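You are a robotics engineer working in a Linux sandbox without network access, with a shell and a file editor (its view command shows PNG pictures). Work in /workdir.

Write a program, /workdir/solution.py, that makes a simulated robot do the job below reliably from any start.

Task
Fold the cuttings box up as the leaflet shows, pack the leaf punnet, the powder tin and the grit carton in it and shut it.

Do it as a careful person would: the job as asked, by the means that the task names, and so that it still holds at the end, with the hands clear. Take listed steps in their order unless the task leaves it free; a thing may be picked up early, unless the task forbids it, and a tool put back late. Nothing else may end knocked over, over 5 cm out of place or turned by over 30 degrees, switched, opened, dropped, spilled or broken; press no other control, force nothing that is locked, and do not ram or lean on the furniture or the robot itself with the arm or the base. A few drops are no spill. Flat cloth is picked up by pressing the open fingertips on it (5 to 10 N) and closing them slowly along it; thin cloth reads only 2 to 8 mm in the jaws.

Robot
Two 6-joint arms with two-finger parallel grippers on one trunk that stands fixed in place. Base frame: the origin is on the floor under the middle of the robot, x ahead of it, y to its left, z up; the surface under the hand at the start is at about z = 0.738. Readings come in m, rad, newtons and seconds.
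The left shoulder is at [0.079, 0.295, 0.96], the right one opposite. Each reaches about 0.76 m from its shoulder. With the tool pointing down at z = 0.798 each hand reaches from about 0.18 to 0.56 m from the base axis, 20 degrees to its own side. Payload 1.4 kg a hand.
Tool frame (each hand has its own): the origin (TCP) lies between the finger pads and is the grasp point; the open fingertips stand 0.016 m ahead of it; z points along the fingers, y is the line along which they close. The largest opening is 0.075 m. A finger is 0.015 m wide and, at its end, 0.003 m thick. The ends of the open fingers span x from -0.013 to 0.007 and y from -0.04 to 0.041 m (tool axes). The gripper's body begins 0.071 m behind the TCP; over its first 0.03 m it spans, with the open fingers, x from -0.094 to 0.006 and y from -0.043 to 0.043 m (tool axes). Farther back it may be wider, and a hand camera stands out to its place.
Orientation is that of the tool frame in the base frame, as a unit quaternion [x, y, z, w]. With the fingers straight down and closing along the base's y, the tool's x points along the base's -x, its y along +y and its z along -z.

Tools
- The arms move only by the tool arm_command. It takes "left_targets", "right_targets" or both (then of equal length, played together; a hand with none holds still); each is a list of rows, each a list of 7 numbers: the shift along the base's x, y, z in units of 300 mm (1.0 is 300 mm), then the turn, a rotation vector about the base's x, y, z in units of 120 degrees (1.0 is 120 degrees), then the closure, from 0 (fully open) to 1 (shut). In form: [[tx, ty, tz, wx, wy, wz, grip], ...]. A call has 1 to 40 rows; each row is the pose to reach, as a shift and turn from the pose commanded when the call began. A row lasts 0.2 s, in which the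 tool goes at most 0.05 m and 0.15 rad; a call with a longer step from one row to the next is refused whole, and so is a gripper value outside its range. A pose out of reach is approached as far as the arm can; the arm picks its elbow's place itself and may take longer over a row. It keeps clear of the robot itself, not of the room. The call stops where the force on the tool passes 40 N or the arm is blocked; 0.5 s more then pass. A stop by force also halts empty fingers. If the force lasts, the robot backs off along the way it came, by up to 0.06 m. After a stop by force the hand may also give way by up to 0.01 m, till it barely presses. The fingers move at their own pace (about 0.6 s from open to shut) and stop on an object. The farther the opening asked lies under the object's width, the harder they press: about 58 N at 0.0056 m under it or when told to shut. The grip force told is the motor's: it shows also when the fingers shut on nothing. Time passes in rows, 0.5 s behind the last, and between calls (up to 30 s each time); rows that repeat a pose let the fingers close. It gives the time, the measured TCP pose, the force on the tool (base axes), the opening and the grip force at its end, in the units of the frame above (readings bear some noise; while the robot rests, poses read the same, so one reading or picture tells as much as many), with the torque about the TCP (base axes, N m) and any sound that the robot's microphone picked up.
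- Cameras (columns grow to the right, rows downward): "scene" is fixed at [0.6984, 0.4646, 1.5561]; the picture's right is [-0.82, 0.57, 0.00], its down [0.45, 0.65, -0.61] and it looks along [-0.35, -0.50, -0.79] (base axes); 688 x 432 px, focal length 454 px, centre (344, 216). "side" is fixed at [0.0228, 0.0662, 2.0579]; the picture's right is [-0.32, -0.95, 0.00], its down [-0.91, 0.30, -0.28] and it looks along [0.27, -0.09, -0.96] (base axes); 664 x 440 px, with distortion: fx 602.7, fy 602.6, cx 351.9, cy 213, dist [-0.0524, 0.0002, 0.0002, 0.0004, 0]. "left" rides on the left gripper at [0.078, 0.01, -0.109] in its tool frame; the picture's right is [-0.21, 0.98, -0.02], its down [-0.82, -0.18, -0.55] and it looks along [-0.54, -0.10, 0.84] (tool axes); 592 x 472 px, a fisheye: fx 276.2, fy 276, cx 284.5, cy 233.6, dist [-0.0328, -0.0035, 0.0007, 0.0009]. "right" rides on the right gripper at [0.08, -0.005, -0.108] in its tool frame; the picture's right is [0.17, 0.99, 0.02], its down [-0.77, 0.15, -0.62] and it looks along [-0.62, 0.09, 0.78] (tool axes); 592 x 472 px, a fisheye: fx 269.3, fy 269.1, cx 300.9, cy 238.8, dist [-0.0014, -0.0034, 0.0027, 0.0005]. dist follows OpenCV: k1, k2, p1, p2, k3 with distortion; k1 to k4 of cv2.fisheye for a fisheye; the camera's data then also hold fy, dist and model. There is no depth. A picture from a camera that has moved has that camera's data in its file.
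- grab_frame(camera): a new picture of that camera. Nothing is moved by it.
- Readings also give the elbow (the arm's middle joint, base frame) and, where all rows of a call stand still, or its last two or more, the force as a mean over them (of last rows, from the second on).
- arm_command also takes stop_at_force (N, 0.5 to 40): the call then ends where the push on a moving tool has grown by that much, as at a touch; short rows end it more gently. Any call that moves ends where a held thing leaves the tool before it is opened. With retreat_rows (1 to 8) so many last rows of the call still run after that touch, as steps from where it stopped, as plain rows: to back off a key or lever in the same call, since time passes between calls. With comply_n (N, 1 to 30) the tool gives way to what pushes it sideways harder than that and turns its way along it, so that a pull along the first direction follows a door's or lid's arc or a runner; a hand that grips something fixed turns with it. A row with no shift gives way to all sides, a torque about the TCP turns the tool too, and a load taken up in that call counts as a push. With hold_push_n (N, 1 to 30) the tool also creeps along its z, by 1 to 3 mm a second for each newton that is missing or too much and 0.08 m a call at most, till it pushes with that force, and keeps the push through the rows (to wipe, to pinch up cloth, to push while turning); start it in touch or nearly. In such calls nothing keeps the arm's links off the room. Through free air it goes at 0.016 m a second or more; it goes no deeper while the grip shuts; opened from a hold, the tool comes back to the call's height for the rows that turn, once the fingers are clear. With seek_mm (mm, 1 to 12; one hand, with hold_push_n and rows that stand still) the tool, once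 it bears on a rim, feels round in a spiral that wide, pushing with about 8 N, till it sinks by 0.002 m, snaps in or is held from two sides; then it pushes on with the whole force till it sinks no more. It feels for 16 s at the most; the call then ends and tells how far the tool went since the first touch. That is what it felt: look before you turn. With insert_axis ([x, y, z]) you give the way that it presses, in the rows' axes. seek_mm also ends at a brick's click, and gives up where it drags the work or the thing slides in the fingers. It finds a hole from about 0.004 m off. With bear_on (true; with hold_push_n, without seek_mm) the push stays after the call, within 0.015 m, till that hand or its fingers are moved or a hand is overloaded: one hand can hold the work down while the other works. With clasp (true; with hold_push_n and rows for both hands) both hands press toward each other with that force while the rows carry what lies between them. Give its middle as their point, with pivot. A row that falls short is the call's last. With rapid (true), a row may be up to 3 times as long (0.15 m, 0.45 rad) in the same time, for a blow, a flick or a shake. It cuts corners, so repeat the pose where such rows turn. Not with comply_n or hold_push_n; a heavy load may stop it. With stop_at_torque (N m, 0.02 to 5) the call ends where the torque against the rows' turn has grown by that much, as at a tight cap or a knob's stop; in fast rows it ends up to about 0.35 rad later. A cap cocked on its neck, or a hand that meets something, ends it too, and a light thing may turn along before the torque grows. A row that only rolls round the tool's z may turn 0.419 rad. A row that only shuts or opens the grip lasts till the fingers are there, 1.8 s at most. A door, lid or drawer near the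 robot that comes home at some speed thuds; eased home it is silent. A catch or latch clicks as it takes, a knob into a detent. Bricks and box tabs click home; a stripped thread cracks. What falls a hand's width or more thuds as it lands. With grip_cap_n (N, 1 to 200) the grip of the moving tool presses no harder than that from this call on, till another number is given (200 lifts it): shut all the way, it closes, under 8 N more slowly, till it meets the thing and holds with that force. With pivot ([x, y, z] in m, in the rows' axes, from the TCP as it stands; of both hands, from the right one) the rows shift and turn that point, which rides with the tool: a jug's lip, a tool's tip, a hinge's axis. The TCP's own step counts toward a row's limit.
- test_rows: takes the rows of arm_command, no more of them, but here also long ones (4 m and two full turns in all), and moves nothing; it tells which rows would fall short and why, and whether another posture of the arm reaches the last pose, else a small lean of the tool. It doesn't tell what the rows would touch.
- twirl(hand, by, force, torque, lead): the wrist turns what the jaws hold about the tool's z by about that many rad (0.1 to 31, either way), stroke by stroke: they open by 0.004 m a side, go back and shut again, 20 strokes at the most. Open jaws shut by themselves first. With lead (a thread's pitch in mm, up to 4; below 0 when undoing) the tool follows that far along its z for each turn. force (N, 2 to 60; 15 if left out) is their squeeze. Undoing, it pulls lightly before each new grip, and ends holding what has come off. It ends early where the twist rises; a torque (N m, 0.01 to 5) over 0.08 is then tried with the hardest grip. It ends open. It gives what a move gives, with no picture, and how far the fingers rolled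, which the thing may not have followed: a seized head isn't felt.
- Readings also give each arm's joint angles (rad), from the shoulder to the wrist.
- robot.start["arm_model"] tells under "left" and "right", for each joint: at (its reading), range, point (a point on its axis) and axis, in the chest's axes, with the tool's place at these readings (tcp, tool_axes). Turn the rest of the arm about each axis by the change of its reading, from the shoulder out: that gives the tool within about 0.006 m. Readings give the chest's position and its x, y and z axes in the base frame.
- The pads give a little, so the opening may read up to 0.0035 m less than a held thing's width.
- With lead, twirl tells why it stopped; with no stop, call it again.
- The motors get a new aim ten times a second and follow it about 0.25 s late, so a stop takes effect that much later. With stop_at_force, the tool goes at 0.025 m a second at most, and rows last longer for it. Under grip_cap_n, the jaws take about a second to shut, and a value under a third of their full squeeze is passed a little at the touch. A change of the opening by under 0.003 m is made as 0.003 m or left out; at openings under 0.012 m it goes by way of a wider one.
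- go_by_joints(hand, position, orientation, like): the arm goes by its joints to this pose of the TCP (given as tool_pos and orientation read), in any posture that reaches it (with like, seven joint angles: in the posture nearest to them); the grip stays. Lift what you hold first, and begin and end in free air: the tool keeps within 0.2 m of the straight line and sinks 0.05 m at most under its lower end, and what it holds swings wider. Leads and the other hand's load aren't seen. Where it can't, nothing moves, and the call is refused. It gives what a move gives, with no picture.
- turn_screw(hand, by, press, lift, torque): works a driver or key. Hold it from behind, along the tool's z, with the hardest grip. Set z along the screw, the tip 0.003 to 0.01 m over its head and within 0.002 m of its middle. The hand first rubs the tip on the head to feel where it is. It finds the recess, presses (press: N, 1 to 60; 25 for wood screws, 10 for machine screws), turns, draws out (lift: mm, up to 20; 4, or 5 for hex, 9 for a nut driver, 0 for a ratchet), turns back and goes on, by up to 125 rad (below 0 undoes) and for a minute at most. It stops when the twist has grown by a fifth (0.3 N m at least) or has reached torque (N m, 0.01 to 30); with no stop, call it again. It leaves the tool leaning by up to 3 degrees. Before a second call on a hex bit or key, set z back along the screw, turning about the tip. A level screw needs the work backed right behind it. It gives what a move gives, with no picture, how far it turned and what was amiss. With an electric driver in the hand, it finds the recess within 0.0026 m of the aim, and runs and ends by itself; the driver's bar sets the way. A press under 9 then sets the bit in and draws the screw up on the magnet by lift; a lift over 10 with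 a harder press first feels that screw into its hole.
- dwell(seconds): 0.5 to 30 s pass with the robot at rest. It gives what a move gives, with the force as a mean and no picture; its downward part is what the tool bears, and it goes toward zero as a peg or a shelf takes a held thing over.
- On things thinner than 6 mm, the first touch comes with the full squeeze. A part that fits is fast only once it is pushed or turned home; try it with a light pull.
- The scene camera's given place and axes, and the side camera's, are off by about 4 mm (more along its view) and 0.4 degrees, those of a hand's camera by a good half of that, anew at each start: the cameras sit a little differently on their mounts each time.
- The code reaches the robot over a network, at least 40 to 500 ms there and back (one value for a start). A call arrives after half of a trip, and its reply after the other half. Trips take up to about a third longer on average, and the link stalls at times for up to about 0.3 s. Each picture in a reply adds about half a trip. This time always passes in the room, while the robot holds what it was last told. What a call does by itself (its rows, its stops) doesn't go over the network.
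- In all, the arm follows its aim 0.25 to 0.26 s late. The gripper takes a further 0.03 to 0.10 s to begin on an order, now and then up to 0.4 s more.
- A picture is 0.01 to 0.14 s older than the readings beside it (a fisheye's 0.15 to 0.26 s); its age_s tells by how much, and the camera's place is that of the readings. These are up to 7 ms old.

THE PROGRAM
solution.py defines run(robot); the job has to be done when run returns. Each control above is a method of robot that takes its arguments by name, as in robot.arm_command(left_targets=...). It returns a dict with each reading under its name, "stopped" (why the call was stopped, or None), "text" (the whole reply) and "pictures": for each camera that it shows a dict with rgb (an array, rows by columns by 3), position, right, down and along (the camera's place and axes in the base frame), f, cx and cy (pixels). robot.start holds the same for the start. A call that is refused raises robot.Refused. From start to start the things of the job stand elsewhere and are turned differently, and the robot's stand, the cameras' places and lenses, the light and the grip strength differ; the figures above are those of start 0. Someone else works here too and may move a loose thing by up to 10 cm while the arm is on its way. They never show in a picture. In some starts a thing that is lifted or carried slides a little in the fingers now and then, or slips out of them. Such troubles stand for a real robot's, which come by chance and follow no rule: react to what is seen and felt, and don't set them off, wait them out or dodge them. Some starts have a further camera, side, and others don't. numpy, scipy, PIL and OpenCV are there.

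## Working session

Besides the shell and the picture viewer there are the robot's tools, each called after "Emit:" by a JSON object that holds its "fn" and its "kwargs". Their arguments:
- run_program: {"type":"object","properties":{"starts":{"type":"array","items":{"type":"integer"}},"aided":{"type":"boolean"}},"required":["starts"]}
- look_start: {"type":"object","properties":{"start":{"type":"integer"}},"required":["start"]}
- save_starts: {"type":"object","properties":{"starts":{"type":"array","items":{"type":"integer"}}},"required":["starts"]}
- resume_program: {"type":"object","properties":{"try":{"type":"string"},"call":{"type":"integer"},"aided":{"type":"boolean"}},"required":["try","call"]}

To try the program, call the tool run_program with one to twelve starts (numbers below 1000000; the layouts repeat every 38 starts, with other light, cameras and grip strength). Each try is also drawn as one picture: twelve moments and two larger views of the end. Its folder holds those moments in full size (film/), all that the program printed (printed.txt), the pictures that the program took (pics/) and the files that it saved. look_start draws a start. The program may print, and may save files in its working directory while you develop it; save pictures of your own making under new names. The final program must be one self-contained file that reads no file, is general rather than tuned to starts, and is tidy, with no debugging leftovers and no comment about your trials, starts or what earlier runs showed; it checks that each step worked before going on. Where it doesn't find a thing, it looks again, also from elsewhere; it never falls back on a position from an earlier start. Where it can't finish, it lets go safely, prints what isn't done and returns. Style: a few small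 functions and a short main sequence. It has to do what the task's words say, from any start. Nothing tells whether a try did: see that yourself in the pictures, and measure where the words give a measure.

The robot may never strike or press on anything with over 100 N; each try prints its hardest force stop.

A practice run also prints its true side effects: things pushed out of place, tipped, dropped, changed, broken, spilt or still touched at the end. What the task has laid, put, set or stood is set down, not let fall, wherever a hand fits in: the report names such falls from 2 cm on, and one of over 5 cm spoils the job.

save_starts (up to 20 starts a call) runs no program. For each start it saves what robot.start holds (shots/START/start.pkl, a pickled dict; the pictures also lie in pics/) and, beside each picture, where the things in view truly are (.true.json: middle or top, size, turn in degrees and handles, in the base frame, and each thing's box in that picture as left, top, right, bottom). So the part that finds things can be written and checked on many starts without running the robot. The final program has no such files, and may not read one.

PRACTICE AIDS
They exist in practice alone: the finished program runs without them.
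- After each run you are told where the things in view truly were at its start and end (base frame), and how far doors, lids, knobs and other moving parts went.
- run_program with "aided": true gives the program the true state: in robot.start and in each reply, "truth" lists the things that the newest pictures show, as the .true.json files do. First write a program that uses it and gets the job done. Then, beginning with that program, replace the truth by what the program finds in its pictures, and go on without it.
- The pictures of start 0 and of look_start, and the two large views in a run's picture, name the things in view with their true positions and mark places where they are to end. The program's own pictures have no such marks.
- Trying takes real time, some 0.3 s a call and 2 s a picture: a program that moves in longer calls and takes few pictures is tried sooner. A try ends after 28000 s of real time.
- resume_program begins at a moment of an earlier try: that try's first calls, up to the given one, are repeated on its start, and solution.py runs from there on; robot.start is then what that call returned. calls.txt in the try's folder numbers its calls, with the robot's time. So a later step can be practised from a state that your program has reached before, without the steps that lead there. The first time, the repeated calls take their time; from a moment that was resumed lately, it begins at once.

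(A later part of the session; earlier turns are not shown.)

Emit:
{"fn": "run_program", "kwargs": {"starts": [101,102,103,104,105,106]}}

```text
start 101: the program ran to its end; ended at 879 s after 358 calls; force stops 0; side effects: none; picture: runs/077_start101/film.png
truly, at the start (base frame, m): cuttings box middle [0.385, 0.037, 0.735], turned -148.0 degrees; leaf punnet middle [0.57, 0.343, 0.743], turned 46.0 degrees; cuttings box inside top [0.386, 0.036, 0.736], turned -148.0 degrees; powder tin middle [0.525, -0.33, 0.743], turned 88.0 degrees; grit carton middle [0.387, 0.297, 0.743], turned -169.0 degrees; cuttings box right back ear middle [0.344, -0.099, 0.735], turned to 0.0 degrees (shut 90.0, open 0.0); cuttings box inner wall middle [0.304, 0.167, 0.735], turned to -0.0 degrees (shut 90.0, open 0.0); cuttings box right side middle [0.294, -0.019, 0.735], turned to -0.0 degrees (shut 90.0, open 0.0); cuttings box wall top middle [0.319, 0.142, 0.735], turned to -0.0 degrees (shut 90.0, open 0.0); cuttings box front wall middle [0.335, 0.118, 0.735], turned to -0.0 degrees (shut 90.0, open 0.0); cuttings box left front ear middle [0.425, 0.175, 0.735], turned to -0.0 degrees (shut 90.0, open 0.0); cuttings box right lid wing middle [0.402, -0.172, 0.735], turned to 0.0 degrees (shut 90.0, open 0.0); cuttings box back wall middle [0.435, -0.043, 0.735], turned to -0.0 degrees (shut 90.0, open 0.0); cuttings box right front ear middle [0.244, 0.062, 0.735], turned to -0.0 degrees (shut 90.0, open 0.0); cuttings box lid middle [0.482, -0.119, 0.735], turned to 0.0 degrees (shut 90.0, open 0.0); cuttings box left side middle [0.476, 0.094, 0.735], turned to -0.0 degrees (shut 90.0, open 0.0)
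truly, at the end (base frame, m): cuttings box middle [0.372, 0.054, 0.735], turned -178.0 degrees; leaf punnet middle [0.408, 0.052, 0.746], turned -87.0 degrees; cuttings box inside top [0.372, 0.053, 0.736], turned -178.0 degrees; powder tin middle [0.341, 0.028, 0.746], turned -178.0 degrees; cuttings box wall top middle [0.37, 0.12, 0.786], turned to 86.7 degrees (shut 90.0, open 0.0); cuttings box front wall middle [0.37, 0.124, 0.76], turned to 89.4 degrees (shut 90.0, open 0.0); cuttings box inner wall middle [0.37, 0.116, 0.761], turned to 92.5 degrees (shut 90.0, open 0.0); cuttings box right front ear middle [0.318, 0.118, 0.76], turned to 89.6 degrees (shut 90.0, open 0.0); cuttings box left front ear middle [0.423, 0.122, 0.76], turned to 89.6 degrees (shut 90.0, open 0.0); cuttings box lid flap middle [0.371, 0.112, 0.758], turned to 84.5 degrees (shut 90.0, open 0.0); cuttings box lid middle [0.373, 0.047, 0.782], turned to 95.2 degrees (shut 90.0, open 0.0); cuttings box right side middle [0.291, 0.052, 0.76], turned to 89.8 degrees (shut 90.0, open 0.0); cuttings box right lid wing middle [0.296, 0.047, 0.763], turned to 90.2 degrees (shut 90.0, open 0.0); cuttings box left side middle [0.454, 0.057, 0.76], turned to 89.8 degrees (shut 90.0, open 0.0); cuttings box left lid wing middle [0.448, 0.052, 0.763], turned to 94.1 degrees (shut 90.0, open 0.0); cuttings box back wall middle [0.375, -0.016, 0.76], turned to 87.7 degrees (shut 90.0, open 0.0)
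truly, parts that move: cuttings box right back ear turns from 90 (shut) to 0 (open) degrees: 0 at the start, -46.2 to 142.5 on the way, 90.2 at the end; cuttings box inner wall turns from 90 (shut) to 0 (open) degrees: -0 at the start, -0 to 115.5 on the way, 92.5 at the end; cuttings box right side turns from 90 (shut) to 0 (open) degrees: -0 at the start, -0 to 151.3 on the way, 89.8 at the end; cuttings box wall top turns from 90 (shut) to 0 (open) degrees: -0 at the start, -0 to 97.7 on the way, 86.7 at the end; cuttings box front wall turns from 90 (shut) to 0 (open) degrees: -0 at the start, -0.1 to 90.5 on the way, 89.4 at the end; cuttings box left front ear turns from 90 (shut) to 0 (open) degrees: -0 at the start, -71.9 to 143.1 on the way, 89.6 at the end; cuttings box right lid wing turns from 90 (shut) to 0 (open) degrees: 0 at the start, 0 to 172 on the way, 90.2 at the end; cuttings box back wall turns from 90 (shut) to 0 (open) degrees: -0 at the start, -2.1 to 90.5 on the way, 87.7 at the end
The box is folded, packed and shut.

start 102: the program ran to its end; ended at 914 s after 346 calls; force stops 0; side effects: none; picture: runs/077_start102/film.png
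truly, at the start (base frame, m): cuttings box middle [0.518, -0.207, 0.739], turned 5.0 degrees; leaf punnet middle [0.462, -0.489, 0.747], turned -137.0 degrees; cuttings box inside top [0.518, -0.205, 0.74], turned 5.0 degrees; powder tin middle [0.611, 0.247, 0.748], turned -114.0 degrees; grit carton middle [0.502, 0.27, 0.747], turned -45.0 degrees; cuttings box left lid wing middle [0.407, -0.028, 0.739], turned to 0.0 degrees (shut 90.0, open 0.0); cuttings box left back ear middle [0.404, -0.121, 0.739], turned to 0.0 degrees (shut 90.0, open 0.0); cuttings box left side middle [0.411, -0.215, 0.739], turned to -0.0 degrees (shut 90.0, open 0.0); cuttings box lid flap middle [0.496, 0.062, 0.739], turned to 0.0 degrees (shut 90.0, open 0.0); cuttings box lid middle [0.503, -0.023, 0.739], turned to 0.0 degrees (shut 90.0, open 0.0); cuttings box left front ear middle [0.419, -0.31, 0.739], turned to -0.0 degrees (shut 90.0, open 0.0); cuttings box back wall middle [0.51, -0.112, 0.739], turned to -0.0 degrees (shut 90.0, open 0.0); cuttings box front wall middle [0.525, -0.301, 0.739], turned to -0.0 degrees (shut 90.0, open 0.0); cuttings box right lid wing middle [0.599, -0.012, 0.739], turned to 0.0 degrees (shut 90.0, open 0.0); cuttings box wall top middle [0.528, -0.33, 0.739], turned to -0.0 degrees (shut 90.0, open 0.0); cuttings box inner wall middle [0.53, -0.358, 0.739], turned to -0.0 degrees (shut 90.0, open 0.0)
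truly, at the end (base frame, m): cuttings box middle [0.41, -0.046, 0.739], turned -1.0 degrees; leaf punnet middle [0.443, -0.043, 0.75], turned -93.0 degrees; cuttings box inside top [0.41, -0.044, 0.74], turned -1.0 degrees; powder tin middle [0.376, -0.02, 0.751], turned 163.0 degrees; grit carton middle [0.379, -0.071, 0.75], turned -1.0 degrees; cuttings box wall top middle [0.409, -0.112, 0.79], turned to 87.0 degrees (shut 90.0, open 0.0); cuttings box left front ear middle [0.357, -0.111, 0.764], turned to 89.6 degrees (shut 90.0, open 0.0); cuttings box front wall middle [0.409, -0.115, 0.764], turned to 89.4 degrees (shut 90.0, open 0.0); cuttings box inner wall middle [0.409, -0.108, 0.765], turned to 92.2 degrees (shut 90.0, open 0.0); cuttings box lid flap middle [0.409, -0.103, 0.764], turned to 85.5 degrees (shut 90.0, open 0.0); cuttings box right front ear middle [0.462, -0.112, 0.764], turned to 89.6 degrees (shut 90.0, open 0.0); cuttings box left side middle [0.329, -0.044, 0.764], turned to 89.7 degrees (shut 90.0, open 0.0); cuttings box lid middle [0.41, -0.039, 0.787], turned to 94.2 degrees (shut 90.0, open 0.0); cuttings box left lid wing middle [0.333, -0.04, 0.768], turned to 89.7 degrees (shut 90.0, open 0.0); cuttings box left back ear middle [0.358, 0.021, 0.764], turned to 89.5 degrees (shut 90.0, open 0.0); cuttings box back wall middle [0.411, 0.024, 0.764], turned to 87.7 degrees (shut 90.0, open 0.0)
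truly, parts that move: cuttings box left lid wing turns from 90 (shut) to 0 (open) degrees: 0 at the start, -0.8 to 172 on the way, 89.7 at the end; cuttings box left back ear turns from 90 (shut) to 0 (open) degrees: 0 at the start, -68 to 142.6 on the way, 89.5 at the end; cuttings box left side turns from 90 (shut) to 0 (open) degrees: -0 at the start, -0.1 to 157.6 on the way, 89.7 at the end; cuttings box lid flap turns from 90 (shut) to 0 (open) degrees: 0 at the start, 0 to 136.7 on the way, 85.5 at the end; cuttings box lid turns from 90 (shut) to 0 (open) degrees: 0 at the start, -0.9 to 94.4 on the way, 94.2 at the end; cuttings box left front ear turns from 90 (shut) to 0 (open) degrees: -0 at the start, -68.1 to 143.2 on the way, 89.6 at the end; cuttings box back wall turns from 90 (shut) to 0 (open) degrees: -0 at the start, -2.2 to 90.5 on the way, 87.7 at the end; cuttings box front wall turns from 90 (shut) to 0 (open) degrees: -0 at the start, -0.1 to 90.5 on the way, 89.4 at the end
The box is folded, packed and shut.

start 103: the program ran to its end; ended at 949 s after 351 calls; force stops 0; side effects: none; picture: runs/077_start103/film.png
truly, at the start (base frame, m): cuttings box middle [0.321, -0.008, 0.733], turned -163.0 degrees; leaf punnet middle [0.338, -0.347, 0.742], turned 163.0 degrees; cuttings box inside top [0.321, -0.009, 0.734], turned -163.0 degrees; powder tin middle [0.397, 0.24, 0.741], turned 141.0 degrees; grit carton middle [0.302, 0.209, 0.74], turned -145.0 degrees; cuttings box back wall middle [0.349, -0.098, 0.733], turned to -0.0 degrees (shut 90.0, open 0.0); cuttings box right back ear middle [0.246, -0.129, 0.733], turned to 0.0 degrees (shut 90.0, open 0.0); cuttings box lid middle [0.375, -0.184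, 0.733], turned to -0.0 degrees (shut 90.0, open 0.0); cuttings box right lid wing middle [0.284, -0.215, 0.733], turned to 0.0 degrees (shut 90.0, open 0.0); cuttings box right side middle [0.218, -0.039, 0.733], turned to -0.0 degrees (shut 90.0, open 0.0); cuttings box inner wall middle [0.276, 0.138, 0.733], turned to -0.0 degrees (shut 90.0, open 0.0); cuttings box wall top middle [0.284, 0.111, 0.733], turned to -0.0 degrees (shut 90.0, open 0.0); cuttings box left back ear middle [0.451, -0.066, 0.733], turned to 0.0 degrees (shut 90.0, open 0.0); cuttings box front wall middle [0.293, 0.083, 0.733], turned to -0.0 degrees (shut 90.0, open 0.0); cuttings box left lid wing middle [0.468, -0.158, 0.733], turned to 0.0 degrees (shut 90.0, open 0.0); cuttings box lid flap middle [0.4, -0.265, 0.733], turned to 0.0 degrees (shut 90.0, open 0.0)
truly, at the end (base frame, m): cuttings box middle [0.366, 0.049, 0.733], turned 179.0 degrees; leaf punnet middle [0.4, 0.048, 0.745], turned -89.0 degrees; cuttings box inside top [0.366, 0.047, 0.734], turned 179.0 degrees; powder tin middle [0.331, 0.077, 0.744], turned 59.0 degrees; grit carton middle [0.334, 0.025, 0.743], turned -180.0 degrees; cuttings box wall top middle [0.367, 0.115, 0.784], turned to 87.3 degrees (shut 90.0, open 0.0); cuttings box front wall middle [0.367, 0.118, 0.758], turned to 89.4 degrees (shut 90.0, open 0.0); cuttings box right front ear middle [0.315, 0.115, 0.758], turned to 89.6 degrees (shut 90.0, open 0.0); cuttings box inner wall middle [0.367, 0.111, 0.759], turned to 91.9 degrees (shut 90.0, open 0.0); cuttings box lid flap middle [0.367, 0.106, 0.758], turned to 85.5 degrees (shut 90.0, open 0.0); cuttings box left front ear middle [0.419, 0.114, 0.758], turned to 89.6 degrees (shut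 90.0, open 0.0); cuttings box lid middle [0.366, 0.042, 0.782], turned to 94.2 degrees (shut 90.0, open 0.0); cuttings box right side middle [0.285, 0.05, 0.758], turned to 89.7 degrees (shut 90.0, open 0.0); cuttings box right lid wing middle [0.289, 0.045, 0.762], turned to 89.9 degrees (shut 90.0, open 0.0); cuttings box left side middle [0.448, 0.048, 0.758], turned to 89.7 degrees (shut 90.0, open 0.0); cuttings box left lid wing middle [0.442, 0.043, 0.762], turned to 94.7 degrees (shut 90.0, open 0.0)
truly, parts that move: cuttings box back wall turns from 90 (shut) to 0 (open) degrees: -0 at the start, -2.2 to 90.5 on the way, 88 at the end; cuttings box right back ear turns from 90 (shut) to 0 (open) degrees: 0 at the start, -45.5 to 142.9 on the way, 89.5 at the end; cuttings box lid turns from 90 (shut) to 0 (open) degrees: -0 at the start, -1 to 94.2 on the way, 94.2 at the end; cuttings box right lid wing turns from 90 (shut) to 0 (open) degrees: 0 at the start, 0 to 172 on the way, 89.9 at the end; cuttings box right side turns from 90 (shut) to 0 (open) degrees: -0 at the start, -0 to 151 on the way, 89.7 at the end; cuttings box inner wall turns from 90 (shut) to 0 (open) degrees: -0 at the start, -0 to 112.2 on the way, 91.9 at the end; cuttings box wall top turns from 90 (shut) to 0 (open) degrees: -0 at the start, -0.3 to 97.6 on the way, 87.3 at the end; cuttings box left back ear turns from 90 (shut) to 0 (open) degrees: 0 at the start, -69.3 to 143.1 on the way, 89.5 at the end
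The box is folded, packed and shut.

start 104: the program ran to its end; ended at 940 s after 365 calls; force stops 0; side effects: none; picture: runs/077_start104/film.png
truly, at the start (base frame, m): cuttings box middle [0.471, 0.107, 0.737], turned 167.0 degrees; leaf punnet middle [0.379, 0.304, 0.746], turned 21.0 degrees; cuttings box inside top [0.47, 0.105, 0.739], turned 167.0 degrees; powder tin middle [0.552, 0.447, 0.746], turned 114.0 degrees; grit carton middle [0.455, -0.226, 0.745], turned 27.0 degrees; cuttings box right lid wing middle [0.335, -0.054, 0.737], turned to 0.0 degrees (shut 90.0, open 0.0); cuttings box right back ear middle [0.345, 0.039, 0.737], turned to 0.0 degrees (shut 90.0, open 0.0); cuttings box lid middle [0.43, -0.073, 0.737], turned to -0.0 degrees (shut 90.0, open 0.0); cuttings box back wall middle [0.449, 0.014, 0.737], turned to -0.0 degrees (shut 90.0, open 0.0); cuttings box right side middle [0.366, 0.131, 0.737], turned to -0.0 degrees (shut 90.0, open 0.0); cuttings box lid flap middle [0.411, -0.156, 0.737], turned to 0.0 degrees (shut 90.0, open 0.0); cuttings box left lid wing middle [0.523, -0.097, 0.737], turned to 0.0 degrees (shut 90.0, open 0.0); cuttings box right front ear middle [0.387, 0.223, 0.737], turned to -0.0 degrees (shut 90.0, open 0.0); cuttings box left back ear middle [0.554, -0.009, 0.737], turned to 0.0 degrees (shut 90.0, open 0.0); cuttings box front wall middle [0.492, 0.199, 0.737], turned to -0.0 degrees (shut 90.0, open 0.0); cuttings box left side middle [0.575, 0.083, 0.737], turned to -0.0 degrees (shut 90.0, open 0.0)
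truly, at the end (base frame, m): cuttings box middle [0.417, 0.057, 0.737], turned -179.0 degrees; leaf punnet middle [0.451, 0.056, 0.749], turned -88.0 degrees; powder tin middle [0.381, 0.084, 0.749], turned 11.0 degrees; grit carton middle [0.388, 0.032, 0.748], turned 2.0 degrees; cuttings box wall top middle [0.415, 0.123, 0.788], turned to 89.6 degrees (shut 90.0, open 0.0); cuttings box right front ear middle [0.363, 0.122, 0.763], turned to 89.6 degrees (shut 90.0, open 0.0); cuttings box front wall middle [0.415, 0.126, 0.763], turned to 89.4 degrees (shut 90.0, open 0.0); cuttings box inner wall middle [0.416, 0.119, 0.763], turned to 89.6 degrees (shut 90.0, open 0.0); cuttings box lid flap middle [0.416, 0.115, 0.761], turned to 84.8 degrees (shut 90.0, open 0.0); cuttings box left front ear middle [0.468, 0.124, 0.763], turned to 89.6 degrees (shut 90.0, open 0.0); cuttings box right side middle [0.335, 0.055, 0.763], turned to 89.7 degrees (shut 90.0, open 0.0); cuttings box lid middle [0.417, 0.05, 0.785], turned to 94.9 degrees (shut 90.0, open 0.0); cuttings box right lid wing middle [0.34, 0.051, 0.766], turned to 90.2 degrees (shut 90.0, open 0.0); cuttings box left side middle [0.498, 0.058, 0.763], turned to 89.7 degrees (shut 90.0, open 0.0); cuttings box left lid wing middle [0.492, 0.053, 0.766], turned to 94.3 degrees (shut 90.0, open 0.0); cuttings box right back ear middle [0.365, -0.01, 0.763], turned to 89.5 degrees (shut 90.0, open 0.0)
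truly, parts that move: cuttings box right lid wing turns from 90 (shut) to 0 (open) degrees: 0 at the start, 0 to 172 on the way, 90.2 at the end; cuttings box right back ear turns from 90 (shut) to 0 (open) degrees: 0 at the start, -63.7 to 143.1 on the way, 89.5 at the end; cuttings box lid turns from 90 (shut) to 0 (open) degrees: -0 at the start, -1 to 95 on the way, 94.9 at the end; cuttings box back wall turns from 90 (shut) to 0 (open) degrees: -0 at the start, -1.4 to 90.5 on the way, 87.7 at the end; cuttings box right side turns from 90 (shut) to 0 (open) degrees: -0 at the start, -0 to 156.3 on the way, 89.7 at the end; cuttings box lid flap turns from 90 (shut) to 0 (open) degrees: 0 at the start, 0 to 133.3 on the way, 84.8 at the end; cuttings box left lid wing turns from 90 (shut) to 0 (open) degrees: 0 at the start, 0 to 172 on the way, 94.3 at the end; cuttings box right front ear turns from 90 (shut) to 0 (open) degrees: -0 at the start, -63.7 to 142.9 on the way, 89.6 at the end
The box is folded, packed and shut.

start 105: the program ran to its end; ended at 954 s after 340 calls; force stops 0; side effects: none; picture: runs/077_start105/film.png
truly, at the start (base frame, m): cuttings box middle [0.404, 0.09, 0.732], turned 118.0 degrees; leaf punnet middle [0.314, 0.231, 0.741], turned -163.0 degrees; cuttings box inside top [0.402, 0.089, 0.733], turned 118.0 degrees; powder tin middle [0.439, 0.278, 0.74], turned -8.0 degrees; grit carton middle [0.398, -0.414, 0.741], turned 55.0 degrees; cuttings box right front ear middle [0.438, 0.229, 0.732], turned to -0.0 degrees (shut 90.0, open 0.0); cuttings box right side middle [0.354, 0.185, 0.732], turned to 0.0 degrees (shut 90.0, open 0.0); cuttings box left lid wing middle [0.282, -0.082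, 0.732], turned to 0.0 degrees (shut 90.0, open 0.0); cuttings box left back ear middle [0.37, -0.048, 0.732], turned to 0.0 degrees (shut 90.0, open 0.0); cuttings box lid middle [0.241, 0.005, 0.732], turned to -0.0 degrees (shut 90.0, open 0.0); cuttings box back wall middle [0.32, 0.046, 0.732], turned to -0.0 degrees (shut 90.0, open 0.0); cuttings box right back ear middle [0.271, 0.141, 0.732], turned to 0.0 degrees (shut 90.0, open 0.0); cuttings box front wall middle [0.488, 0.134, 0.732], turned to -0.0 degrees (shut 90.0, open 0.0); cuttings box left side middle [0.454, -0.005, 0.732], turned to -0.0 degrees (shut 90.0, open 0.0); cuttings box wall top middle [0.513, 0.147, 0.732], turned to -0.0 degrees (shut 90.0, open 0.0); cuttings box lid flap middle [0.165, -0.035, 0.732], turned to -0.0 degrees (shut 90.0, open 0.0)
truly, at the end (base frame, m): cuttings box middle [0.378, 0.047, 0.732], turned -180.0 degrees; leaf punnet middle [0.413, 0.043, 0.744], turned 91.0 degrees; cuttings box inside top [0.378, 0.046, 0.733], turned -180.0 degrees; powder tin middle [0.344, 0.073, 0.743], turned -93.0 degrees; grit carton middle [0.348, 0.023, 0.744], turned 0.0 degrees; cuttings box wall top middle [0.378, 0.113, 0.783], turned to 87.6 degrees (shut 90.0, open 0.0); cuttings box front wall middle [0.378, 0.117, 0.758], turned to 89.4 degrees (shut 90.0, open 0.0); cuttings box right front ear middle [0.326, 0.113, 0.758], turned to 89.6 degrees (shut 90.0, open 0.0); cuttings box inner wall middle [0.378, 0.109, 0.758], turned to 91.6 degrees (shut 90.0, open 0.0); cuttings box lid flap middle [0.378, 0.105, 0.758], turned to 85.5 degrees (shut 90.0, open 0.0); cuttings box left front ear middle [0.43, 0.114, 0.758], turned to 89.6 degrees (shut 90.0, open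 0.0); cuttings box lid middle [0.378, 0.04, 0.781], turned to 94.2 degrees (shut 90.0, open 0.0); cuttings box right side middle [0.297, 0.047, 0.758], turned to 89.7 degrees (shut 90.0, open 0.0); cuttings box right lid wing middle [0.302, 0.042, 0.762], turned to 90.5 degrees (shut 90.0, open 0.0); cuttings box left side middle [0.46, 0.048, 0.758], turned to 89.7 degrees (shut 90.0, open 0.0); cuttings box left lid wing middle [0.454, 0.043, 0.762], turned to 94.9 degrees (shut 90.0, open 0.0)
truly, parts that move: cuttings box right front ear turns from 90 (shut) to 0 (open) degrees: -0 at the start, -59.1 to 142.7 on the way, 89.6 at the end; cuttings box right side turns from 90 (shut) to 0 (open) degrees: 0 at the start, 0 to 154.9 on the way, 89.7 at the end; cuttings box left lid wing turns from 90 (shut) to 0 (open) degrees: 0 at the start, 0 to 172 on the way, 94.9 at the end; cuttings box left back ear turns from 90 (shut) to 0 (open) degrees: 0 at the start, -36.3 to 143 on the way, 89.5 at the end; cuttings box lid turns from 90 (shut) to 0 (open) degrees: -0 at the start, -0.7 to 94.3 on the way, 94.2 at the end; cuttings box back wall turns from 90 (shut) to 0 (open) degrees: -0 at the start, -1.3 to 90.5 on the way, 87.8 at the end; cuttings box right back ear turns from 90 (shut) to 0 (open) degrees: 0 at the start, -59.1 to 142.8 on the way, 89.5 at the end; cuttings box front wall turns from 90 (shut) to 0 (open) degrees: -0 at the start, -0.1 to 90.5 on the way, 89.4 at the end
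The box is folded, packed and shut.

start 106: the program ran to its end; ended at 1021 s after 346 calls; force stops 0; side effects: none; picture: runs/077_start106/film.png
truly, at the start (base frame, m): cuttings box middle [0.472, -0.025, 0.736], turned 105.0 degrees; leaf punnet middle [0.271, -0.468, 0.745], turned -178.0 degrees; cuttings box inside top [0.47, -0.026, 0.738], turned 105.0 degrees; powder tin middle [0.406, 0.31, 0.745], turned 136.0 degrees; grit carton middle [0.316, 0.231, 0.745], turned 78.0 degrees; cuttings box right back ear middle [0.353, 0.054, 0.736], turned to 0.0 degrees (shut 90.0, open 0.0); cuttings box right lid wing middle [0.266, 0.019, 0.736], turned to 0.0 degrees (shut 90.0, open 0.0); cuttings box right side middle [0.444, 0.078, 0.736], turned to -0.0 degrees (shut 90.0, open 0.0); cuttings box left lid wing middle [0.315, -0.166, 0.736], turned to 0.0 degrees (shut 90.0, open 0.0); cuttings box lid middle [0.293, -0.073, 0.736], turned to 0.0 degrees (shut 90.0, open 0.0); cuttings box back wall middle [0.38, -0.05, 0.736], turned to -0.0 degrees (shut 90.0, open 0.0); cuttings box lid flap middle [0.211, -0.095, 0.736], turned to 0.0 degrees (shut 90.0, open 0.0); cuttings box left back ear middle [0.408, -0.153, 0.736], turned to 0.0 degrees (shut 90.0, open 0.0); cuttings box right front ear middle [0.536, 0.102, 0.736], turned to -0.0 degrees (shut 90.0, open 0.0); cuttings box left side middle [0.499, -0.129, 0.736], turned to -0.0 degrees (shut 90.0, open 0.0); cuttings box front wall middle [0.563, -0.001, 0.736], turned to -0.0 degrees (shut 90.0, open 0.0)
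truly, at the end (base frame, m): cuttings box middle [0.377, 0.049, 0.736], turned -179.0 degrees; powder tin middle [0.343, 0.075, 0.748], turned 46.0 degrees; cuttings box wall top middle [0.376, 0.115, 0.787], turned to 87.5 degrees (shut 90.0, open 0.0); cuttings box front wall middle [0.376, 0.119, 0.762], turned to 89.4 degrees (shut 90.0, open 0.0); cuttings box inner wall middle [0.376, 0.112, 0.762], turned to 91.7 degrees (shut 90.0, open 0.0); cuttings box right front ear middle [0.323, 0.114, 0.762], turned to 89.6 degrees (shut 90.0, open 0.0); cuttings box left front ear middle [0.428, 0.117, 0.762], turned to 89.6 degrees (shut 90.0, open 0.0); cuttings box lid flap middle [0.376, 0.107, 0.759], turned to 84.5 degrees (shut 90.0, open 0.0); cuttings box lid middle [0.377, 0.042, 0.784], turned to 95.2 degrees (shut 90.0, open 0.0); cuttings box right side middle [0.296, 0.047, 0.762], turned to 89.8 degrees (shut 90.0, open 0.0); cuttings box right lid wing middle [0.3, 0.043, 0.765], turned to 89.9 degrees (shut 90.0, open 0.0); cuttings box left side middle [0.459, 0.051, 0.762], turned to 89.8 degrees (shut 90.0, open 0.0); cuttings box left lid wing middle [0.453, 0.046, 0.765], turned to 95.3 degrees (shut 90.0, open 0.0); cuttings box back wall middle [0.379, -0.021, 0.762], turned to 87.7 degrees (shut 90.0, open 0.0); cuttings box right back ear middle [0.326, -0.018, 0.762], turned to 89.5 degrees (shut 90.0, open 0.0); cuttings box left back ear middle [0.432, -0.015, 0.762], turned to 89.5 degrees (shut 90.0, open 0.0)
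truly, parts that move: cuttings box right back ear turns from 90 (shut) to 0 (open) degrees: 0 at the start, -59 to 142.9 on the way, 89.5 at the end; cuttings box right lid wing turns from 90 (shut) to 0 (open) degrees: 0 at the start, 0 to 172 on the way, 89.9 at the end; cuttings box right side turns from 90 (shut) to 0 (open) degrees: -0 at the start, -0 to 154.9 on the way, 89.8 at the end; cuttings box left lid wing turns from 90 (shut) to 0 (open) degrees: 0 at the start, 0 to 172 on the way, 95.3 at the end; cuttings box lid turns from 90 (shut) to 0 (open) degrees: 0 at the start, -0.8 to 95.2 on the way, 95.2 at the end; cuttings box back wall turns from 90 (shut) to 0 (open) degrees: -0 at the start, -1 to 90.5 on the way, 87.7 at the end; cuttings box lid flap turns from 90 (shut) to 0 (open) degrees: 0 at the start, 0 to 134.6 on the way, 84.5 at the end; cuttings box left back ear turns from 90 (shut) to 0 (open) degrees: 0 at the start, -70.2 to 143 on the way, 89.5 at the end
The box is folded, packed and shut.
```

View /workdir/runs/077_start106/film.png

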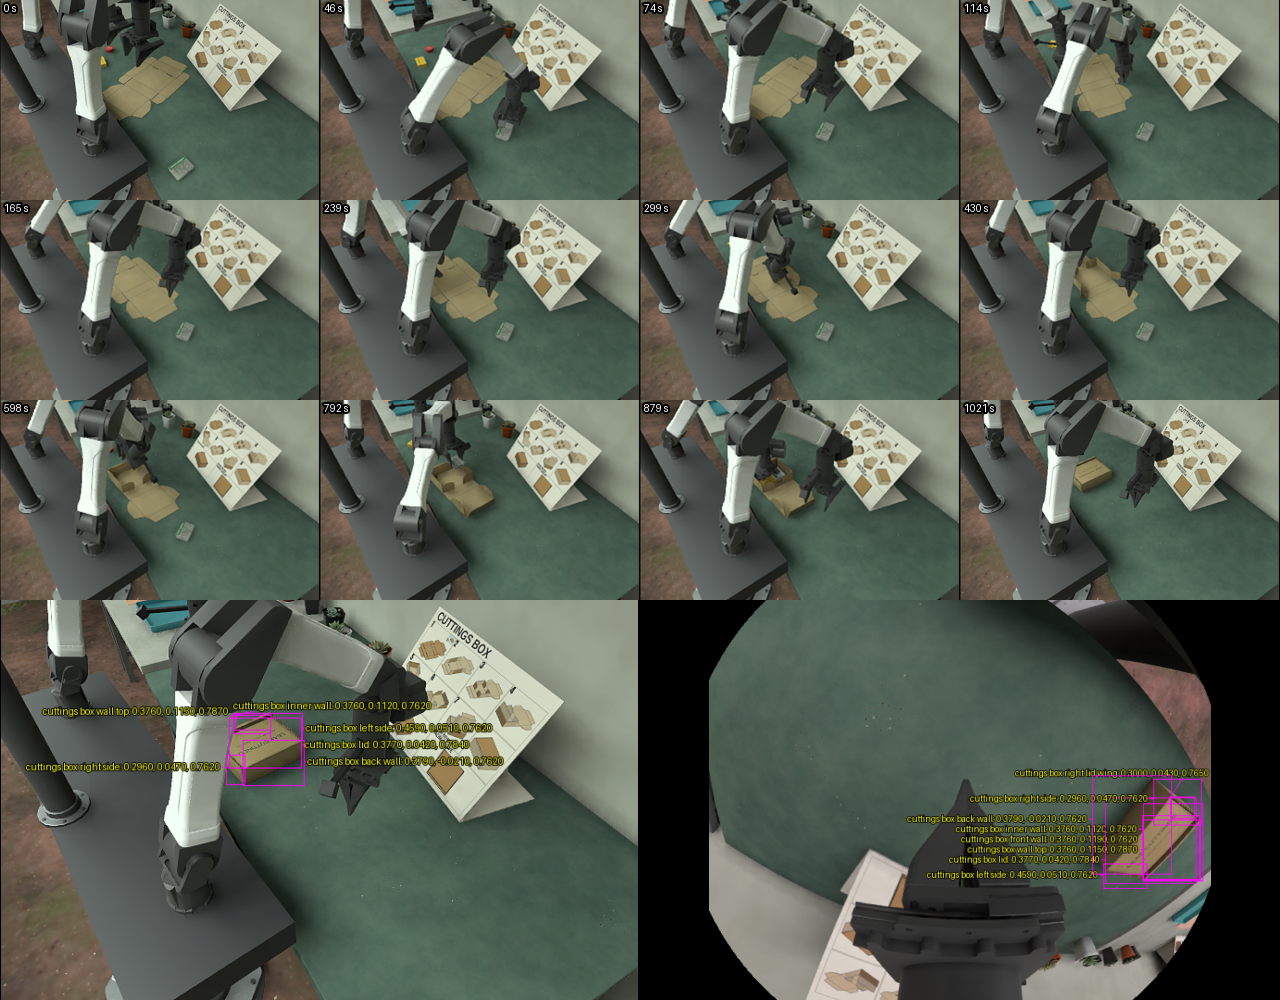

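```bash
cd /workdir; ls runs/077_start106 runs/077_start106/pics | head -80
```

```text
runs/077_start106:
calls.txt
film
film.png
pics
printed.txt
solution.py

runs/077_start106/pics:
000_left.json
000_left.png
000_right.json
000_right.png
000_scene.json
000_scene.png
000_side.json
000_side.png
004_left.json
004_left.png
005_right.json
005_right.png
007_left.json
007_left.png
008_right.json
008_right.png
011_left.json
011_left.png
012_right.json
012_right.png
014_left.json
014_left.png
015_right.json
015_right.png
022_right.json
022_right.png
038_left.json
038_left.png
050_left.json
050_left.png
051_right.json
051_right.png
066_left.json
066_left.png
067_right.json
067_right.png
079_left.json
079_left.png
080_right.json
080_right.png
084_left.json
084_left.png
085_right.json
085_right.png
090_left.json
090_left.png
092_left.json
092_left.png
094_left.json
094_left.png
097_left.json
097_left.png
099_left.json
099_left.png
102_left.json
102_left.png
104_left.json
104_left.png
106_left.json
106_left.png
111_right.json
111_right.png
113_right.json
113_right.png
116_right.json
116_right.png
118_right.json
118_right.png
120_right.json
120_right.png
123_right.json
```

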